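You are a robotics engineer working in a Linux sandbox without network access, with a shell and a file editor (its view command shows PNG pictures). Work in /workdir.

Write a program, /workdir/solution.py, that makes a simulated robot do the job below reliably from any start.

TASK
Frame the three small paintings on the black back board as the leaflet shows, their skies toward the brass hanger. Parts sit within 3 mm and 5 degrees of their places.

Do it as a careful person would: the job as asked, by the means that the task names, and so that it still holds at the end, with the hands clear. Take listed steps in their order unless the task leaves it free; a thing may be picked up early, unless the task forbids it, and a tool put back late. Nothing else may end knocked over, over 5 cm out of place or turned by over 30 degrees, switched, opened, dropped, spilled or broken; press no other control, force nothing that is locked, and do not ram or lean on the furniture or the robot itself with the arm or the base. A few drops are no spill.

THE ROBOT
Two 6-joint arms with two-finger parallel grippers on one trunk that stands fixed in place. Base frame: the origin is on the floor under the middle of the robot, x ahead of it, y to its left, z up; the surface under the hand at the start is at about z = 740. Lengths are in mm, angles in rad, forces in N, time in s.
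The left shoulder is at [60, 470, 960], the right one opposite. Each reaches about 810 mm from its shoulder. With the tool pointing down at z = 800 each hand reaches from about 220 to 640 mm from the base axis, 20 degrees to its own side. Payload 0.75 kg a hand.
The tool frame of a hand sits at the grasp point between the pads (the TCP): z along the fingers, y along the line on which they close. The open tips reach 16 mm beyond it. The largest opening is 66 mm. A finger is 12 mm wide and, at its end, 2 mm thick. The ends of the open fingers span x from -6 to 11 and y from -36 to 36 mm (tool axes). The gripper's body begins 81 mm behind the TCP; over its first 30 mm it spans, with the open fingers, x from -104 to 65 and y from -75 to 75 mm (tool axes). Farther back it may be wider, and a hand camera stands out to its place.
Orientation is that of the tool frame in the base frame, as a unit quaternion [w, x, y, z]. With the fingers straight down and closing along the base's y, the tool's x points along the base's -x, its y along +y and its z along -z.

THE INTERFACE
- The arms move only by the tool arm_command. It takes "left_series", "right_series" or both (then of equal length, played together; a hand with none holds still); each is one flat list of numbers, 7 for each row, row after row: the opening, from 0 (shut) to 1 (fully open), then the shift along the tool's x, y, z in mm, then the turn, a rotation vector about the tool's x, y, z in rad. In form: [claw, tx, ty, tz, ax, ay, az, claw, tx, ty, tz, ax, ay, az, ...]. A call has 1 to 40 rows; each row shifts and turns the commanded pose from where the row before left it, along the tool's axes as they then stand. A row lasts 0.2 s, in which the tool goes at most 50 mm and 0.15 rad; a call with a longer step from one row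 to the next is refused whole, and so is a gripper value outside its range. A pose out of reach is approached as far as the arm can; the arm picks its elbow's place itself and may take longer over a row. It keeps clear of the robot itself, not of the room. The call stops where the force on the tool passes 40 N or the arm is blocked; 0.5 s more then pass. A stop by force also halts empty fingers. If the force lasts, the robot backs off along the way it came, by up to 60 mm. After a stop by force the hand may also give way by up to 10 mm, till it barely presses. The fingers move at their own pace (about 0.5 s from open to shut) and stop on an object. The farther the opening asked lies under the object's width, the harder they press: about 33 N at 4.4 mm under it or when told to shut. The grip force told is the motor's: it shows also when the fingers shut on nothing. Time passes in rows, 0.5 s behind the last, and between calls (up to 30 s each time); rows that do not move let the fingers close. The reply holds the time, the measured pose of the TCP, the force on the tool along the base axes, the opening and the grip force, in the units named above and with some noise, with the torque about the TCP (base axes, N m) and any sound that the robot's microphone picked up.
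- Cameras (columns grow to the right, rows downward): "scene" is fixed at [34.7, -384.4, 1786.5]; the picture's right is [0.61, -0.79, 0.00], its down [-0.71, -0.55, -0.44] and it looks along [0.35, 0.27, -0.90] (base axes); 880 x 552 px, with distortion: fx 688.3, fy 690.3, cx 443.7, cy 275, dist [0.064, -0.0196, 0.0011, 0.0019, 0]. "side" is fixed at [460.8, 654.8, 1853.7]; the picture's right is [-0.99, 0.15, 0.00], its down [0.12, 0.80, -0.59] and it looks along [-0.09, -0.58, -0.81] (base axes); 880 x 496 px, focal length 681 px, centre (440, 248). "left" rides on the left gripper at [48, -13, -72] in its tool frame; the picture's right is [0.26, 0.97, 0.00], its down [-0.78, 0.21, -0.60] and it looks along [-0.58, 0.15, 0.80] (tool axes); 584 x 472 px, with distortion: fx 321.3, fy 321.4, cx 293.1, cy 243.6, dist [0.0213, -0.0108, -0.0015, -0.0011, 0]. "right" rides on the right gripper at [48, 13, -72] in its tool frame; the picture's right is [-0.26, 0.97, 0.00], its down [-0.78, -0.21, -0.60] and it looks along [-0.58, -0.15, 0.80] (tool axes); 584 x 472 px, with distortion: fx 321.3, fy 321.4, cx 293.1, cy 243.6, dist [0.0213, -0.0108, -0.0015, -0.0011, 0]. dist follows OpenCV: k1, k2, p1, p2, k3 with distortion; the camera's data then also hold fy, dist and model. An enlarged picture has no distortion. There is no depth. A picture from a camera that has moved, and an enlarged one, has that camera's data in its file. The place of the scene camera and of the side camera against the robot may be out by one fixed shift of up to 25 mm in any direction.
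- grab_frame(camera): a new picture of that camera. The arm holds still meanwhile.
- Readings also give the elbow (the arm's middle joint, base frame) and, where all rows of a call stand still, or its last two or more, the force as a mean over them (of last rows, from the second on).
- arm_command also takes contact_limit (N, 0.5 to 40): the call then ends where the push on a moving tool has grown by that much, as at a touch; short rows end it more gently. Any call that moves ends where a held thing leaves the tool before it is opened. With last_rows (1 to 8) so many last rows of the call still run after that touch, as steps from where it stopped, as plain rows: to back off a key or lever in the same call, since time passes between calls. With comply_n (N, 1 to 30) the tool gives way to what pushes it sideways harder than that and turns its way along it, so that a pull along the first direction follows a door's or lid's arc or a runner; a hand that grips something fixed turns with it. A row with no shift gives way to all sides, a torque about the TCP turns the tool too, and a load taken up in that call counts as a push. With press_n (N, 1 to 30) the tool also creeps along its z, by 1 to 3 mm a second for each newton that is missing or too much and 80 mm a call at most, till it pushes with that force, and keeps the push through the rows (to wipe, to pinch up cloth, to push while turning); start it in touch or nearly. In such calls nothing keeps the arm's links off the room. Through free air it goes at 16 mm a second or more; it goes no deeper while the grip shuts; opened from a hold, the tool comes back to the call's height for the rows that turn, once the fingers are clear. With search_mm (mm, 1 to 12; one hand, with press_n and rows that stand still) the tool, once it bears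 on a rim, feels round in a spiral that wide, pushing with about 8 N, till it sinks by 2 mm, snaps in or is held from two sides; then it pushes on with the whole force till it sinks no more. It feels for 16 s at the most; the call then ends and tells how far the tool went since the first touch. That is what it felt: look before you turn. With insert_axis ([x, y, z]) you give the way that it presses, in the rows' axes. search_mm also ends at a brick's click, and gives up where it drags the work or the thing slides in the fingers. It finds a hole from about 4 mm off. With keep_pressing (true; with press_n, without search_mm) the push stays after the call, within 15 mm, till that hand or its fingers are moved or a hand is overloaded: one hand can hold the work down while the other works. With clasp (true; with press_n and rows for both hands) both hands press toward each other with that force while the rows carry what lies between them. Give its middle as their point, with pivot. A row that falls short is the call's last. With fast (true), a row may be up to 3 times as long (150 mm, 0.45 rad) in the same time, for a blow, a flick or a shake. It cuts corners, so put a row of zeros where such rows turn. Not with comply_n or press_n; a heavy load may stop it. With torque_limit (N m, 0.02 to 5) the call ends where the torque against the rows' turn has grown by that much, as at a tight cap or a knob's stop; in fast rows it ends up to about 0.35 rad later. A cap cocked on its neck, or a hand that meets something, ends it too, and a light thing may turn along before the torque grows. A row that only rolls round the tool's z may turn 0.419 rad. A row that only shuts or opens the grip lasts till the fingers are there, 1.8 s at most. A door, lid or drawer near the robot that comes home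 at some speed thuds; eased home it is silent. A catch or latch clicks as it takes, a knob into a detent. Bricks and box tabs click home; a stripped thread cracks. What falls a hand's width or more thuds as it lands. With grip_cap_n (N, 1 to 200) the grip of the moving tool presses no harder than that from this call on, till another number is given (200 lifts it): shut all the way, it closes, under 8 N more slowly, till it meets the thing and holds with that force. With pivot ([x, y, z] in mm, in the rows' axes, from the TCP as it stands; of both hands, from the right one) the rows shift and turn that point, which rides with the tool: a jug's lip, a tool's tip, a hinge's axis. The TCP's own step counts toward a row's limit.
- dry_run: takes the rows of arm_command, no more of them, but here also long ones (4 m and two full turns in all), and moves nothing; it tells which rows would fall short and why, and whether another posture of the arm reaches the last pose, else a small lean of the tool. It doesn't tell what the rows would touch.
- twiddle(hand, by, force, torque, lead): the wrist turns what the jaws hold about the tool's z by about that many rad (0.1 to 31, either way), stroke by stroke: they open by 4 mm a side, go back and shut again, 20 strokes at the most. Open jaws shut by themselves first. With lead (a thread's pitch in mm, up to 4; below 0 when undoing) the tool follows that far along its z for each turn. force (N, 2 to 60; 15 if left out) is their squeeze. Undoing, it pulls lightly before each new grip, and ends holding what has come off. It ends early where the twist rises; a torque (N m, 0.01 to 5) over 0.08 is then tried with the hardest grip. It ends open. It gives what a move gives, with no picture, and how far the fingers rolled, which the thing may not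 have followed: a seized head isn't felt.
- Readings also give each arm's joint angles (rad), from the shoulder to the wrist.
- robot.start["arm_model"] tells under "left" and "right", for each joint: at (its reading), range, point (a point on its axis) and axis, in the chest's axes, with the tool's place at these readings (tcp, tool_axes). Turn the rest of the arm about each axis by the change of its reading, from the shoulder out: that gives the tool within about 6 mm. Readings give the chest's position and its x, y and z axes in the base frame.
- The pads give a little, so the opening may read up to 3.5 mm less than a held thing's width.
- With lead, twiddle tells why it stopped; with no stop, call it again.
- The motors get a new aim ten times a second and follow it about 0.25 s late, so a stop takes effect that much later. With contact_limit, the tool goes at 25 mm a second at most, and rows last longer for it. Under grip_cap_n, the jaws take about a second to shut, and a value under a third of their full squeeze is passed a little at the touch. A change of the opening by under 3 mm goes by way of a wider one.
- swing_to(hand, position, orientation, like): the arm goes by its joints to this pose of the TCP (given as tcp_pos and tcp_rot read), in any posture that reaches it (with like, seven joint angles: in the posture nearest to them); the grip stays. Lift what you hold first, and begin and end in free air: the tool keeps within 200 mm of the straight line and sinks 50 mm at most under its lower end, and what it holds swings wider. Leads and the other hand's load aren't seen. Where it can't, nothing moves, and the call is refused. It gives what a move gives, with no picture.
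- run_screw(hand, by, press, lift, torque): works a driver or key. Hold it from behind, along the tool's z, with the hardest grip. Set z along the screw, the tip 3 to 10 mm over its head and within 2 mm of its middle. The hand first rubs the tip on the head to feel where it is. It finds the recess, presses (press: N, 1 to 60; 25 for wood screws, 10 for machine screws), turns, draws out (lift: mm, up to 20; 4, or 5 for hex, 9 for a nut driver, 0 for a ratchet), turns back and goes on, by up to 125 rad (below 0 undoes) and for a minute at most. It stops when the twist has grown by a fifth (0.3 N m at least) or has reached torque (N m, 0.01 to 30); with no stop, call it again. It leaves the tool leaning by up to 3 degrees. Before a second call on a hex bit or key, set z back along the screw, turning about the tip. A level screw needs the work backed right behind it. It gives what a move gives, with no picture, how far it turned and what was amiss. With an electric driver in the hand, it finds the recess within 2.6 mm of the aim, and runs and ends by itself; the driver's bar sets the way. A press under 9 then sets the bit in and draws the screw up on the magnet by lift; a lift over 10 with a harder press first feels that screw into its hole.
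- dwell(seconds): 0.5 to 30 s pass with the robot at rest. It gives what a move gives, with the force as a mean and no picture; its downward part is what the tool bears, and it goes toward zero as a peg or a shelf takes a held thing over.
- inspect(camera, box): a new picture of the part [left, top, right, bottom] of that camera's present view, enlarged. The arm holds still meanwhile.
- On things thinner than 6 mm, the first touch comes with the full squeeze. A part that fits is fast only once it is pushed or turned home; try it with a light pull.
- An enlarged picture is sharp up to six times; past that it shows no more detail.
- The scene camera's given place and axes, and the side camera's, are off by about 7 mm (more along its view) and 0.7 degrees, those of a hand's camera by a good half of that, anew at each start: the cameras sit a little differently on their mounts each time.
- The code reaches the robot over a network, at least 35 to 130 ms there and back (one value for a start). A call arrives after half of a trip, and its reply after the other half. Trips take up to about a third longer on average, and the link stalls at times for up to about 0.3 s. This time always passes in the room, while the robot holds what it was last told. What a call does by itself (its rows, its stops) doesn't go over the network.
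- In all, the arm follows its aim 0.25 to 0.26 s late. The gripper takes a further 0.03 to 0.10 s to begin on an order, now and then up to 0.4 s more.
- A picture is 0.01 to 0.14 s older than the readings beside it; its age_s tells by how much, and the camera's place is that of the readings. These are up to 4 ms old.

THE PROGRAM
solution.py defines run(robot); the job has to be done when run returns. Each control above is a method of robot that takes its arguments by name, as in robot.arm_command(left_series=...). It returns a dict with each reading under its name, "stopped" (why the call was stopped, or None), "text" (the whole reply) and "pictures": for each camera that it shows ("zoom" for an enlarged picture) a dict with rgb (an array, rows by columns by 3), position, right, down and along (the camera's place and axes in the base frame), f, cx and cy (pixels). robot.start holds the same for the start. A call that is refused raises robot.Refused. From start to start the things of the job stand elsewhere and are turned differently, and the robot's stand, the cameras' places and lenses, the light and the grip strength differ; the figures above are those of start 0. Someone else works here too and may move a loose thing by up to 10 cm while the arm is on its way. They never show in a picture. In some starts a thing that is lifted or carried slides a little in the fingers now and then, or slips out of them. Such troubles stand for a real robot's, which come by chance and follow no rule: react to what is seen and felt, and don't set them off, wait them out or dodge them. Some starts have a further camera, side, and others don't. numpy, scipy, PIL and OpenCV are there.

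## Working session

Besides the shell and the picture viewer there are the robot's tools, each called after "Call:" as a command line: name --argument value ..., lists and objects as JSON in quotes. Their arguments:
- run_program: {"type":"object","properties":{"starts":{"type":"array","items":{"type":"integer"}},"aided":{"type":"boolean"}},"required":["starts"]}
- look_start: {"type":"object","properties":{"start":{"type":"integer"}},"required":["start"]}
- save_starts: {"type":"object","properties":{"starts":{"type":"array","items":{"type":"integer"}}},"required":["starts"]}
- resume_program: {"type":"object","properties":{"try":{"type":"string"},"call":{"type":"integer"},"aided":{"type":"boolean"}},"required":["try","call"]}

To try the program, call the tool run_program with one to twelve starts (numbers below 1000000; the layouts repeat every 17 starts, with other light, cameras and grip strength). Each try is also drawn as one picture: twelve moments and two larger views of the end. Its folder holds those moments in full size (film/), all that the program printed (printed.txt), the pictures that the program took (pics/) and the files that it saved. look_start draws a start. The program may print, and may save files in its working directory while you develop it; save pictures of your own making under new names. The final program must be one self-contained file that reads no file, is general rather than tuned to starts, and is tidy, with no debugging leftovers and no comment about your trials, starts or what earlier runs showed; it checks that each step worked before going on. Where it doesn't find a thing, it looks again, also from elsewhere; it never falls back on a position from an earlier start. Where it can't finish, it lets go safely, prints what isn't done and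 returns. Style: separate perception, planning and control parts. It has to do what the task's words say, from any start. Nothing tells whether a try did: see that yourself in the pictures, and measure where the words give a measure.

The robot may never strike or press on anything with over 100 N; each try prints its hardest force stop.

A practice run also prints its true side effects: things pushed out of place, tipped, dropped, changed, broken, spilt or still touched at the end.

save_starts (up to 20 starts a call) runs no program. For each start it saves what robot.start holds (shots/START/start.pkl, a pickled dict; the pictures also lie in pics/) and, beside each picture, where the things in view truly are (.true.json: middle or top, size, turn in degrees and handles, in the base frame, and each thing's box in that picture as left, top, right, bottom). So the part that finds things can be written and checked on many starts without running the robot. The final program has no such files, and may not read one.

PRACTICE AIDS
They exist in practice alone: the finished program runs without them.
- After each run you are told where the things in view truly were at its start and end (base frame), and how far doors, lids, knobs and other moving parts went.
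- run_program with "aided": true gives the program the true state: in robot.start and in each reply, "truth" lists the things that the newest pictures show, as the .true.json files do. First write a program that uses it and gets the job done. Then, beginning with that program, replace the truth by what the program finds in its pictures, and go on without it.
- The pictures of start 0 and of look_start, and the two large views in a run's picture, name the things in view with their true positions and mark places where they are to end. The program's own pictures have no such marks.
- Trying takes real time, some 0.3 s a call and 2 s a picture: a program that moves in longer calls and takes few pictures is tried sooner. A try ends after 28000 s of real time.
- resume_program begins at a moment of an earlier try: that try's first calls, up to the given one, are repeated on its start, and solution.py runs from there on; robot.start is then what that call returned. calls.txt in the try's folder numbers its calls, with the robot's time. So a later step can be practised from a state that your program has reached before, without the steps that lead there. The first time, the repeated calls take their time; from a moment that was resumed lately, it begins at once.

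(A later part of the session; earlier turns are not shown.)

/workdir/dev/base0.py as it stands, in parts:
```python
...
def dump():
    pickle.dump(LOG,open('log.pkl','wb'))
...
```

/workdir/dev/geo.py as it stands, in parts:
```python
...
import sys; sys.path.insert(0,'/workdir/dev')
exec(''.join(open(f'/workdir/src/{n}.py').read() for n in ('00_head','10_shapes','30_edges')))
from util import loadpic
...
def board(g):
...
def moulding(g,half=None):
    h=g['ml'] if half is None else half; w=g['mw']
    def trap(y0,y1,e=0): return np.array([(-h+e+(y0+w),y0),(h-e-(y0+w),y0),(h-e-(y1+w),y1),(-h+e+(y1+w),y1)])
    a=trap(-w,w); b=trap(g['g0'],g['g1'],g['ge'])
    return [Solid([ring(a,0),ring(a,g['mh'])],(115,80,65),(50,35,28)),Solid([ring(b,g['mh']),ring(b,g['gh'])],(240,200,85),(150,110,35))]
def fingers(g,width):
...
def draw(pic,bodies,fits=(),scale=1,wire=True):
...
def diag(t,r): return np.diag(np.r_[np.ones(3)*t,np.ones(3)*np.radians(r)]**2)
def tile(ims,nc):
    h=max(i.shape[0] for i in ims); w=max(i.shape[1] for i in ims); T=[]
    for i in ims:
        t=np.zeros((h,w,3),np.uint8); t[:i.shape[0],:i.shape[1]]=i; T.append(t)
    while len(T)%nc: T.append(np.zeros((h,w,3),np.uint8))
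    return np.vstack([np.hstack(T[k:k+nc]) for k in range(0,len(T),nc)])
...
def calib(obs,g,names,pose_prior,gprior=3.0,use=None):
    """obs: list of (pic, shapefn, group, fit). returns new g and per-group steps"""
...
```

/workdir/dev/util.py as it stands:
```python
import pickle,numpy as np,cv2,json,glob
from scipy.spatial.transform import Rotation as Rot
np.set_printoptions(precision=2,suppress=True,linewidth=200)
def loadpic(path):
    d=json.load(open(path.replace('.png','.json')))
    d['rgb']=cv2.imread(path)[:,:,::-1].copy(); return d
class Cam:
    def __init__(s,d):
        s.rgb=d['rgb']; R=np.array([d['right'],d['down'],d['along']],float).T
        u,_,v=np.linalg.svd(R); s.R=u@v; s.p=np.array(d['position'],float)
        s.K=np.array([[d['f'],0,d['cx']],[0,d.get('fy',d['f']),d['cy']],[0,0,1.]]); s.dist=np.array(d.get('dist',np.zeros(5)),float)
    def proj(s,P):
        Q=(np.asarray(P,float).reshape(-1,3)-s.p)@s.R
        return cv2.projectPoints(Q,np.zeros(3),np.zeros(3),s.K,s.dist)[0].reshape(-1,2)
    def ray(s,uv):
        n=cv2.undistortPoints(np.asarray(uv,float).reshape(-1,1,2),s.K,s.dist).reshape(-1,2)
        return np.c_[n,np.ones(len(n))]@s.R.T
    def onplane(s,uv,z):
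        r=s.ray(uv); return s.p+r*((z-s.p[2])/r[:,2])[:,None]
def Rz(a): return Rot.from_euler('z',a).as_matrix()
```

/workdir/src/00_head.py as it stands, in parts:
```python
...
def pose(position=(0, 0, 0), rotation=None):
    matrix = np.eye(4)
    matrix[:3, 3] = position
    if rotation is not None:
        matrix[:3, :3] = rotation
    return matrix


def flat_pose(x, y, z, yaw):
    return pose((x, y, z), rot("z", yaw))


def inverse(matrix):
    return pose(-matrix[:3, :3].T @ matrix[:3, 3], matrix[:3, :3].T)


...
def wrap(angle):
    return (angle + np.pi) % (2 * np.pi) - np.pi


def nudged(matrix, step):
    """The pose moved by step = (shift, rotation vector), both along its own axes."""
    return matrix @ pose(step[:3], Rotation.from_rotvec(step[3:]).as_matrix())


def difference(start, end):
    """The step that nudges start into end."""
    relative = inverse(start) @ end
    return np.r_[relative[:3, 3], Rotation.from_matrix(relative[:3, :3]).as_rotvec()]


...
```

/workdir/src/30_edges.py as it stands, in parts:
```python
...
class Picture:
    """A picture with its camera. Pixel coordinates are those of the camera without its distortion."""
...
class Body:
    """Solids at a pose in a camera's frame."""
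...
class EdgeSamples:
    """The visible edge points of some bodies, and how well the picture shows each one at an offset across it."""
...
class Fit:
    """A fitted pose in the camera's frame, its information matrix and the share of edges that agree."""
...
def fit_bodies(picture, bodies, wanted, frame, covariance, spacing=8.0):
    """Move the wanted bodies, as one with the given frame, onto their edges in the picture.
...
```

```bash
cd /workdir; cat > src/20_kin.py <<'E'

# ======================================================================================================
# Kinematics
# ======================================================================================================

SIDES = ("left", "right")
MIRROR = {"left": -1, "right": 1}
SHOULDER = {"left": np.array([60.0, 470.0, 960.0]), "right": np.array([60.0, -470.0, 960.0])}
UPPER_ARM = np.array([59.55, 0.0, 300.0])
FOREARM = 300.0
HAND = 199.75
JOINT_LOW = np.array([-3.05, -1.81, 0.23, -3.05, -1.83, -3.05])
JOINT_HIGH = np.array([3.05, 1.22, 3.10, 3.05, 2.19, 3.05])


def chain(side, joints):
    """The points and axes of the six joints, and the tool's pose."""
    sign = MIRROR[side]
    point, turn, points, axes = SHOULDER[side], np.eye(3), [], []
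    links = ((0, 0, 0), UPPER_ARM, (0, 0, FOREARM), (0, 0, 0), (0, 0, 0), (0, 0, HAND))
    for angle, axis, link in zip(joints, "zyyzyz", links):
        points.append(point)
        axes.append(sign * turn[:, 2] if axis == "z" else turn[:, 1])
        turn = turn @ rot(axis, sign * angle if axis == "z" else angle)
        point = point + turn @ link
    return np.array(points), np.array(axes), pose(point, turn)


def forward(side, joints):
    return chain(side, joints)[2]


def wrist_of(side, tool):
    return tool[:3, 3] - HAND * tool[:3, 2] - SHOULDER[side]


def joints_for(side, tool):
    """Joint angles with the elbow up and the wrist bent down; stretched if the pose is out of reach."""
    sign, wrist = MIRROR[side], wrist_of(side, tool)
    upper, kink = np.linalg.norm(UPPER_ARM), np.arctan2(UPPER_ARM[0], UPPER_ARM[2])
    waist = np.arctan2(wrist[1], wrist[0])
    bend = np.arccos(np.clip((wrist @ wrist - upper ** 2 - FOREARM ** 2) / (2 * upper * FOREARM), -1, 1))
    lift = (np.arctan2(np.hypot(wrist[0], wrist[1]), wrist[2])
            - np.arctan2(FOREARM * np.sin(bend), upper + FOREARM * np.cos(bend)))
    rest = (rot("z", waist) @ rot("y", lift + bend)).T @ tool[:3, :3]
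    return np.array([sign * waist, lift - kink, bend + kink, sign * np.arctan2(rest[1, 2], rest[0, 2]),
                     np.arccos(np.clip(rest[2, 2], -1, 1)), sign * np.arctan2(rest[2, 1], -rest[2, 0])])


def tool_jacobian(side, joints):
    """The tool's step, along its own axes, per radian of each joint."""
    points, axes, tool = chain(side, joints)
    return np.r_[(np.cross(axes, tool[:3, 3] - points) @ tool[:3, :3]).T, (axes @ tool[:3, :3]).T]

E
sed -i "s/('00_head','10_shapes','30_edges')/('00_head','10_shapes','20_kin','30_edges')/" dev/geo.py
sed -i "s/^G=dict(L=133,W=84,T=9,.*/G=dict(L=132.9,W=83.9,T=8.3,bw=19.65,bl=40.7,bh=4.6,bc=1.8,bch=2.7,pitch=70,px=85,py=73,qx=122,qy=42,pr=2.9,pt=2.2,ps=16.8,ph=18.4,hw=14,hl=110,hz0=0,hz1=3.2,/" dev/geo.py
cd dev; cat > g7.py <<'E'
from geo import *
out=pickle.load(open('g5.pkl','rb')); SB=board(G); FI=fingers(G,66); D=[]
for o in out:
    if 'fat' in o:
        bodies=[Body(SB,o['at']),Body(FI,o['fat'])]
        f=fit_bodies(o['pic'],bodies,[0],o['fat'],diag(1,0.3)); o['at']=bodies[0].at; o['true']=o['B']@inverse(o['at'])@o['fat']; o['sup']=f.support; o['info']=f.information
        D.append({k:v for k,v in o.items() if k!='pic'})
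pickle.dump(D,open('g7.pkl','wb'))
E
python3 g7.py; cat > g8.py <<'E'
from geo import *
D=pickle.load(open('g7.pkl','rb'))
for s,n in [(0,'right'),(12,'left')]:
    print(s,n)
    for o in D:
        if o['s']==s and o['n']==n and o['tag']=='h':
            q=joints_for(n,o['tool']); dq=wrap(joints_for(n,o['true'])-q)
            print(q,'|',np.round(dq*1000),'|',o['true'][:3,3]-o['tool'][:3,3],round(o['sup'],2), np.sqrt(np.diag(np.linalg.inv(o['info'])))[:3].max().round(2))
E
python3 g8.py
```

```text
0 right
[ 0.4   0.26  1.91  0.53  0.83 -1.4 ] | [  20.    8.   -2.  -52.   -8. -111.] | [-2.38  0.1  -5.83] 0.94 0.5
[ 0.88  0.62  1.43 -0.41  0.86 -2.06] | [  16.   10.   -8.  -43.   -4. -124.] | [ 0.62  5.13 -0.44] 0.96 0.3
[ 1.01  0.76  1.03 -0.38  1.24 -1.83] | [  16.   11.   -9.  -44.   -4. -124.] | [ 1.    4.12 -0.01] 0.95 0.61
[ 0.61  0.71  1.32 -0.01  1.14 -0.92] | [  18.    7.   -2.  -49.   -6. -116.] | [ 0.87  0.98 -2.68] 0.96 0.24
[ 0.79  0.67  1.42 -0.08  0.84 -2.83] | [  17.   12.  -11.  -44.   -1. -121.] | [ 0.32  3.75 -2.37] 0.96 0.17
[ 0.78  0.29  2.01  0.25  0.57 -0.65] | [  19.    9.   -4.  -55.   -2. -109.] | [-1.92  1.18 -3.79] 0.99 0.3
[ 0.87  0.43  1.58 -0.28  0.94  0.98] | [  18.    9.   -3.  -45.   -4. -119.] | [ 0.05  3.59 -1.64] 0.97 0.48
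[ 0.7   0.13  2.03  0.02  0.87 -0.17] | [  21.    8.    1.  -49.   -6. -112.] | [ 0.16  0.3  -3.01] 0.93 0.54
[ 0.47  0.54  1.38  0.2   1.31 -2.03] | [  18.   12.   -9.  -48.   -2. -117.] | [ 1.24 -0.04 -4.69] 0.97 0.45
[ 0.69  0.55  1.57  0.06  0.95 -0.67] | [  18.    8.   -2.  -48.   -5. -117.] | [-0.06  0.93 -3.34] 0.96 0.25
[ 0.79  0.78  1.11 -0.03  1.32 -0.29] | [  18.    9.   -6.  -47.   -2. -119.] | [ 0.81  1.07 -2.9 ] 0.97 0.23
[0.55 0.99 0.55 0.23 1.76 0.96] | [  21.   10.  -10.  -47.   -1. -115.] | [-0.88  2.45 -4.87] 0.8 0.75
[0.72 0.51 1.45 0.17 1.35 0.81] | [  18.   10.   -5.  -44.   -3. -119.] | [ 0.53 -0.06 -4.48] 0.92 0.42
[ 0.69  0.38  1.81  0.03  0.92 -0.59] | [  18.    8.   -2.  -49.   -5. -115.] | [ 0.59  0.38 -3.04] 0.93 0.22
[ 0.65  0.38  1.61  0.01  1.15 -2.24] | [  17.   11.   -6.  -46.   -6. -120.] | [ 2.58  0.74 -3.26] 0.99 0.64
[ 0.51  1.    0.55  0.09  1.64 -2.1 ] | [  18.   26.  -41.  -47.   15. -117.] | [ 1.67  2.11 -3.74] 0.95 0.53
[ 0.42  0.36  1.99  0.39  0.77 -1.59] | [  18.    9.   -2.  -51.   -8. -115.] | [-1.3  -0.61 -4.65] 0.97 0.28
[ 0.92  0.45  1.57 -0.13  1.13 -1.36] | [  15.    9.   -4.  -46.   -5. -121.] | [ 2.66  1.21 -2.06] 0.85 0.5
[ 0.3   0.5   1.62  0.24  1.05 -1.85] | [  18.    9.   -6.  -51.   -3. -114.] | [ 0.32 -0.31 -3.82] 0.96 0.47
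[ 0.65  0.6   1.23 -0.02  1.29 -2.3 ] | [  17.    9.   -5.  -46.   -7. -120.] | [ 1.8   1.37 -2.79] 0.88 0.5
[ 0.74  0.68  1.13 -0.21  1.36 -1.39] | [  16.   11.   -9.  -46.   -1. -122.] | [ 2.39  2.04 -1.04] 0.89 0.5
[ 0.7   0.65  1.31 -0.06  1.17 -2.1 ] | [  16.   12.  -11.  -46.   -1. -121.] | [ 2.19  1.62 -2.51] 0.92 0.24
12 left
[ 0.75  0.89  0.69 -0.01  1.38  0.11] | [  2. -12.  36.  -5. -31. -12.] | [-0.71  0.1  -3.75] 0.99 0.71
[1.01 0.96 0.72 0.04 1.47 1.13] | [  2.  -1.  16.  -3. -18. -14.] | [-0.44 -0.3  -3.97] 0.96 0.34
[ 0.79  0.78  1.07 -0.04  1.12  0.23] | [  2.  -2.  17.  -5. -19. -12.] | [-0.69  0.16 -3.55] 0.99 0.29
[0.67 0.77 1.1  0.38 1.02 2.13] | [  1.   2.   9.   0. -15. -18.] | [ 0.04 -0.28 -3.38] 0.94 0.45
[ 0.78  0.88  1.02  0.01  1.01 -0.04] | [ -0.  -2.  18.  -1. -22. -16.] | [-0.31  0.74 -3.59] 0.99 0.17
[ 1.04  0.79  1.17 -0.16  1.11  1.08] | [  3.   4.   8.  -5. -13.  -9.] | [-0.95 -0.22 -4.11] 0.98 0.2
[ 0.74  0.8   0.91 -0.03  1.39  0.52] | [  2.  -5.  22.  -4. -22. -13.] | [-0.77 -0.21 -3.67] 0.98 0.61
[ 0.96  0.27  1.88  0.11  0.58 -0.24] | [  1.   2.   8.  -5. -13. -13.] | [-0.37  0.63 -2.87] 0.98 0.48
[ 1.13  0.83  0.92 -0.32  1.29  1.3 ] | [  2.  -0.  16.  -4. -17.  -8.] | [-0.88 -0.14 -4.21] 0.97 0.44
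[ 0.9   0.71  1.23 -0.15  1.03  0.63] | [  2.   0.  15.  -5. -20.  -9.] | [-0.83  0.19 -4.  ] 0.98 0.26
[ 0.93  0.74  1.24 -0.01  1.01  0.05] | [  1.   1.  12.  -4. -18. -13.] | [-0.39  0.29 -3.63] 0.98 0.17
[0.9  0.83 0.99 0.   1.48 0.04] | [  2.   0.  13.  -2. -18. -11.] | [-0.43 -0.42 -4.05] 0.96 0.3
[0.7  0.86 0.91 0.42 1.27 1.75] | [  0.  -2.  16.   2. -20. -21.] | [ 0.06 -0.13 -3.49] 0.83 0.51
[ 0.85  1.04  0.49 -0.02  1.72 -0.18] | [  1. -11.  34.  -1. -28. -15.] | [-0.08  0.01 -3.77] 0.96 0.36
[ 0.75  1.17  0.35 -0.09  1.6  -1.88] | [ -1. -10.  32.   0. -27. -15.] | [ 0.85  0.08 -3.7 ] 0.96 0.22
[ 0.85  0.95  0.91  0.07  1.24 -0.85] | [ -1.   0.  13.  -1. -18. -17.] | [ 0.3   0.65 -3.85] 0.98 0.13
[ 0.77  1.23  0.25  0.02  1.55 -0.12] | [  0. -47. 107.  -2. -65. -18.] | [-0.02  0.35 -3.51] 0.99 0.22
[ 0.93  0.9   1.06 -0.38  1.17 -1.59] | [  0.   5.   3.  -3. -11. -11.] | [ 0.31 -0.16 -3.65] 0.91 0.14
[ 0.79  0.9   0.76 -0.06  1.75 -0.25] | [  1.  -6.  22.  -0. -20. -15.] | [-0.43  0.22 -3.58] 0.95 0.45
[ 0.96  0.88  0.81 -0.1   1.16  0.31] | [  2.  -2.  17.  -7. -18. -10.] | [-0.51  0.03 -4.05] 0.99 0.43
[ 0.92  0.93  0.88  0.04  1.26 -0.59] | [  0.  -1.  15.  -2. -19. -16.] | [ 0.2   0.44 -3.75] 1.0 0.15
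[ 0.72  0.85  0.94 -0.03  1.44 -0.42] | [ -0.  -2.  15.  -0. -17. -16.] | [-0.21  0.43 -3.33] 0.91 0.48
```

```bash
cd /workdir/dev; cat > g9.py <<'E'
from geo import *
from scipy.optimize import least_squares
D=pickle.load(open('g7.pkl','rb'))
def loads(n,q):
    P,A,T=chain(n,q); pts=[(P[1]+P[2])/2,(P[2]+P[3])/2,T[:3,3]-110*T[:3,2]]; m=[0.8,0.9,0.9]; first=[1,2,5]
    return np.array([sum(mk*np.cross(p-P[j],[0,0,-9.81e-3])@A[j] for p,mk,f in zip(pts,m,first) if j<=f) for j in range(6)])
def model(x,o,n,opt):
    q=joints_for(n,o['tool']); dq=x[:6].copy()
    if 'sag' in opt: dq+=x[6:12]*o['load']
    if 'fr' in opt: dq+=x[12:18]*(q-joints_for(n,o['cmd']))
    if 'gain' in opt: dq+=x[28:34]*(q-[0.7,0.7,1.2,0,1.2,0])
    T=forward(n,q+dq)
    if 'tool' in opt: T=nudged(T,x[18:24])
    c=o['B'][:3,3]
    return pose(c+[x[24],x[25],x[26]*('z' in opt)])@flat_pose(0,0,0,x[27])@pose(-c)@T
sig=np.r_[[.05]*6,[.003]*6,[.5]*6,[2]*3,[.01]*3,[.5,.5,2,.006],[.02]*6]
for s in (0,12,15):
  for n in SIDES:
    O=[o for o in D if o['s']==s and o['n']==n and o['sup']>0.8]
    for o in O: o['load']=loads(n,joints_for(n,o['tool']))
    for opt in ([],['z'],['sag'],['sag','z','tool'],['sag','z','tool','fr','gain']):
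        def res(x,raw=False):
            r=np.array([difference(model(x,o,n,opt),o['true']) for o in O])
            if raw: return r
            return np.r_[(r/[.4,.4,.4,.002,.002,.002]).ravel(),x/sig]
        x=least_squares(res,np.zeros(34),x_scale=sig).x; r=res(x,True); r[:,3:]*=57.3
        print(s,n,opt,r.std(0))
        if opt==['sag'] : print('      dq',np.round(x[:6]*1000),'sag',np.round(x[6:12]*1000,1))
        if len(opt)==3: print('      dq',np.round(x[:6]*1000),'sag',np.round(x[6:12]*1000,1),'tool',x[18:21],np.round(x[21:24]*1000),'base',x[24:27])
        if len(opt)==5: print('      fr',x[12:18],'gain',np.round(x[28:]*1000))
E
python3 g9.py
```

```text
0 left [] [0.48 0.66 0.5  0.09 0.1  0.07]
0 left ['z'] [0.49 0.65 0.5  0.09 0.1  0.07]
0 left ['sag'] [0.43 0.64 0.51 0.09 0.1  0.07]
      dq [-16.   5.   5.  24.  35.  32.] sag [-0.   0.2 -2.9  1.   4.4 -0. ]
0 left ['sag', 'z', 'tool'] [0.4  0.58 0.52 0.09 0.08 0.06]
      dq [-16.   3.   7.  23.  35.  32.] sag [-0.   0.4 -3.7 -3.9 -0.5  0. ] tool [ 0.29 -0.31 -0.63] [ 1.  3. -1.] base [-0.24  0.53 -1.13]
0 left ['sag', 'z', 'tool', 'fr', 'gain'] [0.31 0.46 0.53 0.12 0.07 0.06]
      fr [ 0.    0.   -0.01 -0.04  0.07  0.02] gain [-1. -1.  5.  3.  3.  0.]
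0 right [] [0.32 0.39 0.33 0.05 0.1  0.05]
0 right ['z'] [0.33 0.38 0.34 0.05 0.09 0.05]
0 right ['sag'] [0.32 0.38 0.27 0.06 0.08 0.05]
      dq [  17.    9.    3.  -47.   -8. -118.] sag [ 0.  -0.6  0.4  4.   1.4  0. ]
0 right ['sag', 'z', 'tool'] [0.2  0.19 0.27 0.06 0.07 0.04]
      dq [  18.   12.   -4.  -46.   -9. -114.] sag [ 0.  -0.7  2.1  2.5  1.4  0. ] tool [0.81 0.16 0.15] [ 1.  2. -5.] base [1.09 1.   0.91]
0 right ['sag', 'z', 'tool', 'fr', 'gain'] [0.2  0.19 0.24 0.06 0.06 0.04]
      fr [-0.02  0.02  0.02 -0.03  0.03 -0.03] gain [-1. -1.  3. -2.  2. -0.]
12 left [] [0.27 0.36 0.31 0.07 0.09 0.07]
12 left ['z'] [0.23 0.36 0.28 0.07 0.07 0.04]
12 left ['sag'] [0.24 0.39 0.28 0.07 0.06 0.08]
      dq [  1.  12.  -1.  -2. -11. -17.] sag [ 0.  -0.7  0.7 -4.4 -0.7 -0. ]
12 left ['sag', 'z', 'tool'] [0.14 0.25 0.24 0.06 0.07 0.04]
      dq [  0.  -1.   5.  -1.  -7. -17.] sag [-0.   0.1 -0.6 -1.7 -1.3  0. ] tool [ 0.74  0.05 -0.78] [-1. -1.  1.] base [-0.23  0.21 -3.73]
12 left ['sag', 'z', 'tool', 'fr', 'gain'] [0.16 0.23 0.21 0.06 0.07 0.04]
      fr [ 0.03  0.   -0.01  0.03 -0.01 -0.02] gain [-2. -2.  2.  3.  1. -0.]
12 right [] [0.35 0.48 0.25 0.08 0.07 0.05]
12 right ['z'] [0.36 0.47 0.26 0.08 0.07 0.06]
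12 right ['sag'] [0.38 0.44 0.25 0.08 0.08 0.04]
      dq [-17.   6.  -3.  49.  -3.  10.] sag [ 0.  -0.2 -0.2  5.9  3.2  0. ]
12 right ['sag', 'z', 'tool'] [0.2  0.33 0.25 0.07 0.06 0.04]
      dq [-18.   3.  -1.  49.  -0.  10.] sag [-0.   0.2 -1.4  0.4 -0.1 -0. ] tool [1.01 0.29 0.07] [1. 0. 0.] base [-0.48 -0.58 -0.39]
12 right ['sag', 'z', 'tool', 'fr', 'gain'] [0.2  0.32 0.25 0.07 0.06 0.04]
      fr [0.04 0.01 0.02 0.03 0.02 0.05] gain [-0.  1. -1. -0. -0.  0.]
15 left [] [0.64 0.59 0.84 0.12 0.13 0.17]
15 left ['z'] [0.58 0.61 0.8  0.11 0.13 0.15]
15 left ['sag'] [0.6  0.59 0.81 0.11 0.12 0.16]
      dq [ 28.  23.  -7. -74.  23.  39.] sag [-0.  -0.3 -4.5  5.   1.8 -0. ]
15 left ['sag', 'z', 'tool'] [0.51 0.43 0.78 0.11 0.12 0.14]
      dq [ 29.  10.  -8. -75.  27.  39.] sag [ 0.   0.3 -3.5  6.3  3.7 -0. ] tool [0.88 0.1  0.66] [ 2. -0. -2.] base [ 1.4  -1.79 -2.58]
15 left ['sag', 'z', 'tool', 'fr', 'gain'] [0.48 0.43 0.65 0.12 0.12 0.11]
      fr [ 0.05 -0.03 -0.1   0.01 -0.08  0.24] gain [ 0. -7. -2. -7. -5.  0.]
15 right [] [0.57 0.25 0.25 0.07 0.15 0.06]
15 right ['z'] [0.54 0.27 0.21 0.07 0.15 0.04]
15 right ['sag'] [0.57 0.25 0.22 0.07 0.15 0.06]
      dq [ 20.  13.  -3. -47. -15.  54.] sag [-0.  -0.5  0.1  1.   2.1  0. ]
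15 right ['sag', 'z', 'tool'] [0.47 0.19 0.2  0.06 0.15 0.04]
      dq [ 20.   7.  -2. -46. -11.  51.] sag [ 0.   0.  -0.8  0.4  0.5  0. ] tool [ 0.68 -0.03  0.34] [1. 1. 2.] base [-0.44 -0.41 -1.38]
15 right ['sag', 'z', 'tool', 'fr', 'gain'] [0.47 0.17 0.2  0.06 0.14 0.04]
      fr [ 0.01  0.01  0.03 -0.02  0.03 -0.  ] gain [-4.  4.  3. -0.  2. -0.]
```

```bash
cd /workdir
cd dev; cat > g10.py <<'E'
from geo import *
obsrc=[]
for s in (0,12,15):
    log=pickle.load(open(f'../runs/007_start{s}/log.pkl','rb'))
    for t,e in log:
        if t=='mz' and e[1]:
            pic=Picture(e[1]['pictures']['zoom']); tr=e[0]; lng='long' in tr['name']; best=None
            fn=(lambda g:moulding(g,g['ll'])) if lng else moulding
            for fl in (0,np.pi):
                g=dict(G,ll=132.5); at=inverse(pic.told)@flat_pose(*tr['centre'][:2],740,deg(tr['yaw'])+fl)
                b=[Body(fn(g),at)]; f=fit_bodies(pic,b,[0],at,np.diag(np.r_[12,12,10,deg([.7,.7,1])]**2))
                if best is None or f.count>best.count: best=f; k=fl
            print(s,tr['name'],round(best.support,2),k)
            if best.support>0.6: obsrc.append([pic,fn,best.at,None,best.at])
D=pickle.load(open('g5.pkl','rb')); D7=pickle.load(open('g7.pkl','rb')); FI=fingers(G,66); k=0
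for o,o7 in zip([o for o in D if 'fat' in o],D7):
    if o['tag']!='h': continue
    st=pickle.load(open(f"../runs/007_start{o['s']}/log.pkl",'rb'))[0][1] if k!=o['s']+100 else st; k=o['s']+100
    for tr in st['truth']:
        if 'moulding' in tr['name']:
            lng='long' in tr['name']; fn=(lambda g:moulding(g,g['ll'])) if lng else moulding
            at=o7['at']@inverse(o['B'])@flat_pose(*tr['centre'][:2],740,deg(tr['yaw']))
            if not(30<at[2,3]<260): continue
            b=[Body(fn(dict(G,ll=132.5)),at),Body(FI,o['fat'])]; f=fit_bodies(o['pic'],b,[0],at,np.diag(np.r_[2,2,.3,deg([.1,.1,1])]**2))
            if f.support>0.6 and f.count>60: obsrc.append([o['pic'],fn,f.at,o['fat'],at])
print(len(obsrc)); g=dict(G,ll=132.5)
for it in range(5):
    obs=[]; calib.width=max(0.7,2*0.7**it)
    for i,(pic,fn,at,fat,_) in enumerate(obsrc):
        obs.append((pic,fn,i,Fit(at,None,0,0,EdgeSamples(pic,[Body(fn(g),at)]+([Body(FI,fat)] if fat is not None else []),[0],5))))
    pr=lambda i:(np.linalg.inv(np.diag((np.r_[12,12,10,deg([.7,.7,1])] if obsrc[i][3] is None else np.r_[2,2,.3,deg([.1,.1,1])])**2)),difference(obsrc[i][2],obsrc[i][4]))
    g,st=calib(obs,g,['mw','mh','ml','ll','g0','g1','gh','ge'],pr,1.0)
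    for i,o in enumerate(obsrc): o[2]=nudged(o[2],st[i])
ims=[]
for i in list(range(len(obsrc)))[12::max(1,(len(obsrc)-12)//6)][:6]:
    ims.append(draw(obs[i][0],[],[fit_bodies(obs[i][0],[Body(obsrc[i][1](g),obsrc[i][2]),Body(FI,obsrc[i][3])],[0],obsrc[i][2],diag(.5,.1))]))
cv2.imwrite('../v/a.png',tile(ims,3))
E
python3 g10.py
```

```text
0 long frame moulding 0.99 0
0 long frame moulding 0.3 0
0 short frame moulding 0.8 0
0 short frame moulding 0.78 0
12 long frame moulding 0.99 0
12 long frame moulding 0.98 0
12 short frame moulding 0.76 0
12 short frame moulding 0.89 0
15 long frame moulding 0.98 0
15 long frame moulding 0.99 0
15 short frame moulding 0.93 0
15 short frame moulding 0.93 0
35
rms 0.749 med 0.459 5316 mw=10.93(0.03) mh=19.20(0.09) ml=82.93(0.18) ll=131.78(0.26) g0=6.03(0.04) g1=10.44(0.05) gh=20.65(0.09) ge=0.26(0.14)
rms 0.358 med 0.134 5288 mw=10.92(0.03) mh=19.09(0.08) ml=82.76(0.17) ll=131.67(0.24) g0=6.14(0.04) g1=10.42(0.05) gh=20.65(0.09) ge=0.28(0.15)
rms 0.257 med 0.098 5142 mw=10.93(0.03) mh=19.05(0.08) ml=82.78(0.17) ll=131.68(0.24) g0=6.14(0.04) g1=10.40(0.05) gh=20.65(0.09) ge=0.30(0.15)
rms 0.211 med 0.094 4971 mw=10.95(0.03) mh=19.00(0.09) ml=82.87(0.18) ll=131.77(0.25) g0=6.13(0.04) g1=10.38(0.05) gh=20.62(0.09) ge=0.32(0.17)
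rms 0.22 med 0.097 4979 mw=10.96(0.03) mh=18.99(0.09) ml=82.90(0.18) ll=131.83(0.26) g0=6.12(0.04) g1=10.38(0.05) gh=20.60(0.09) ge=0.32(0.17)
```

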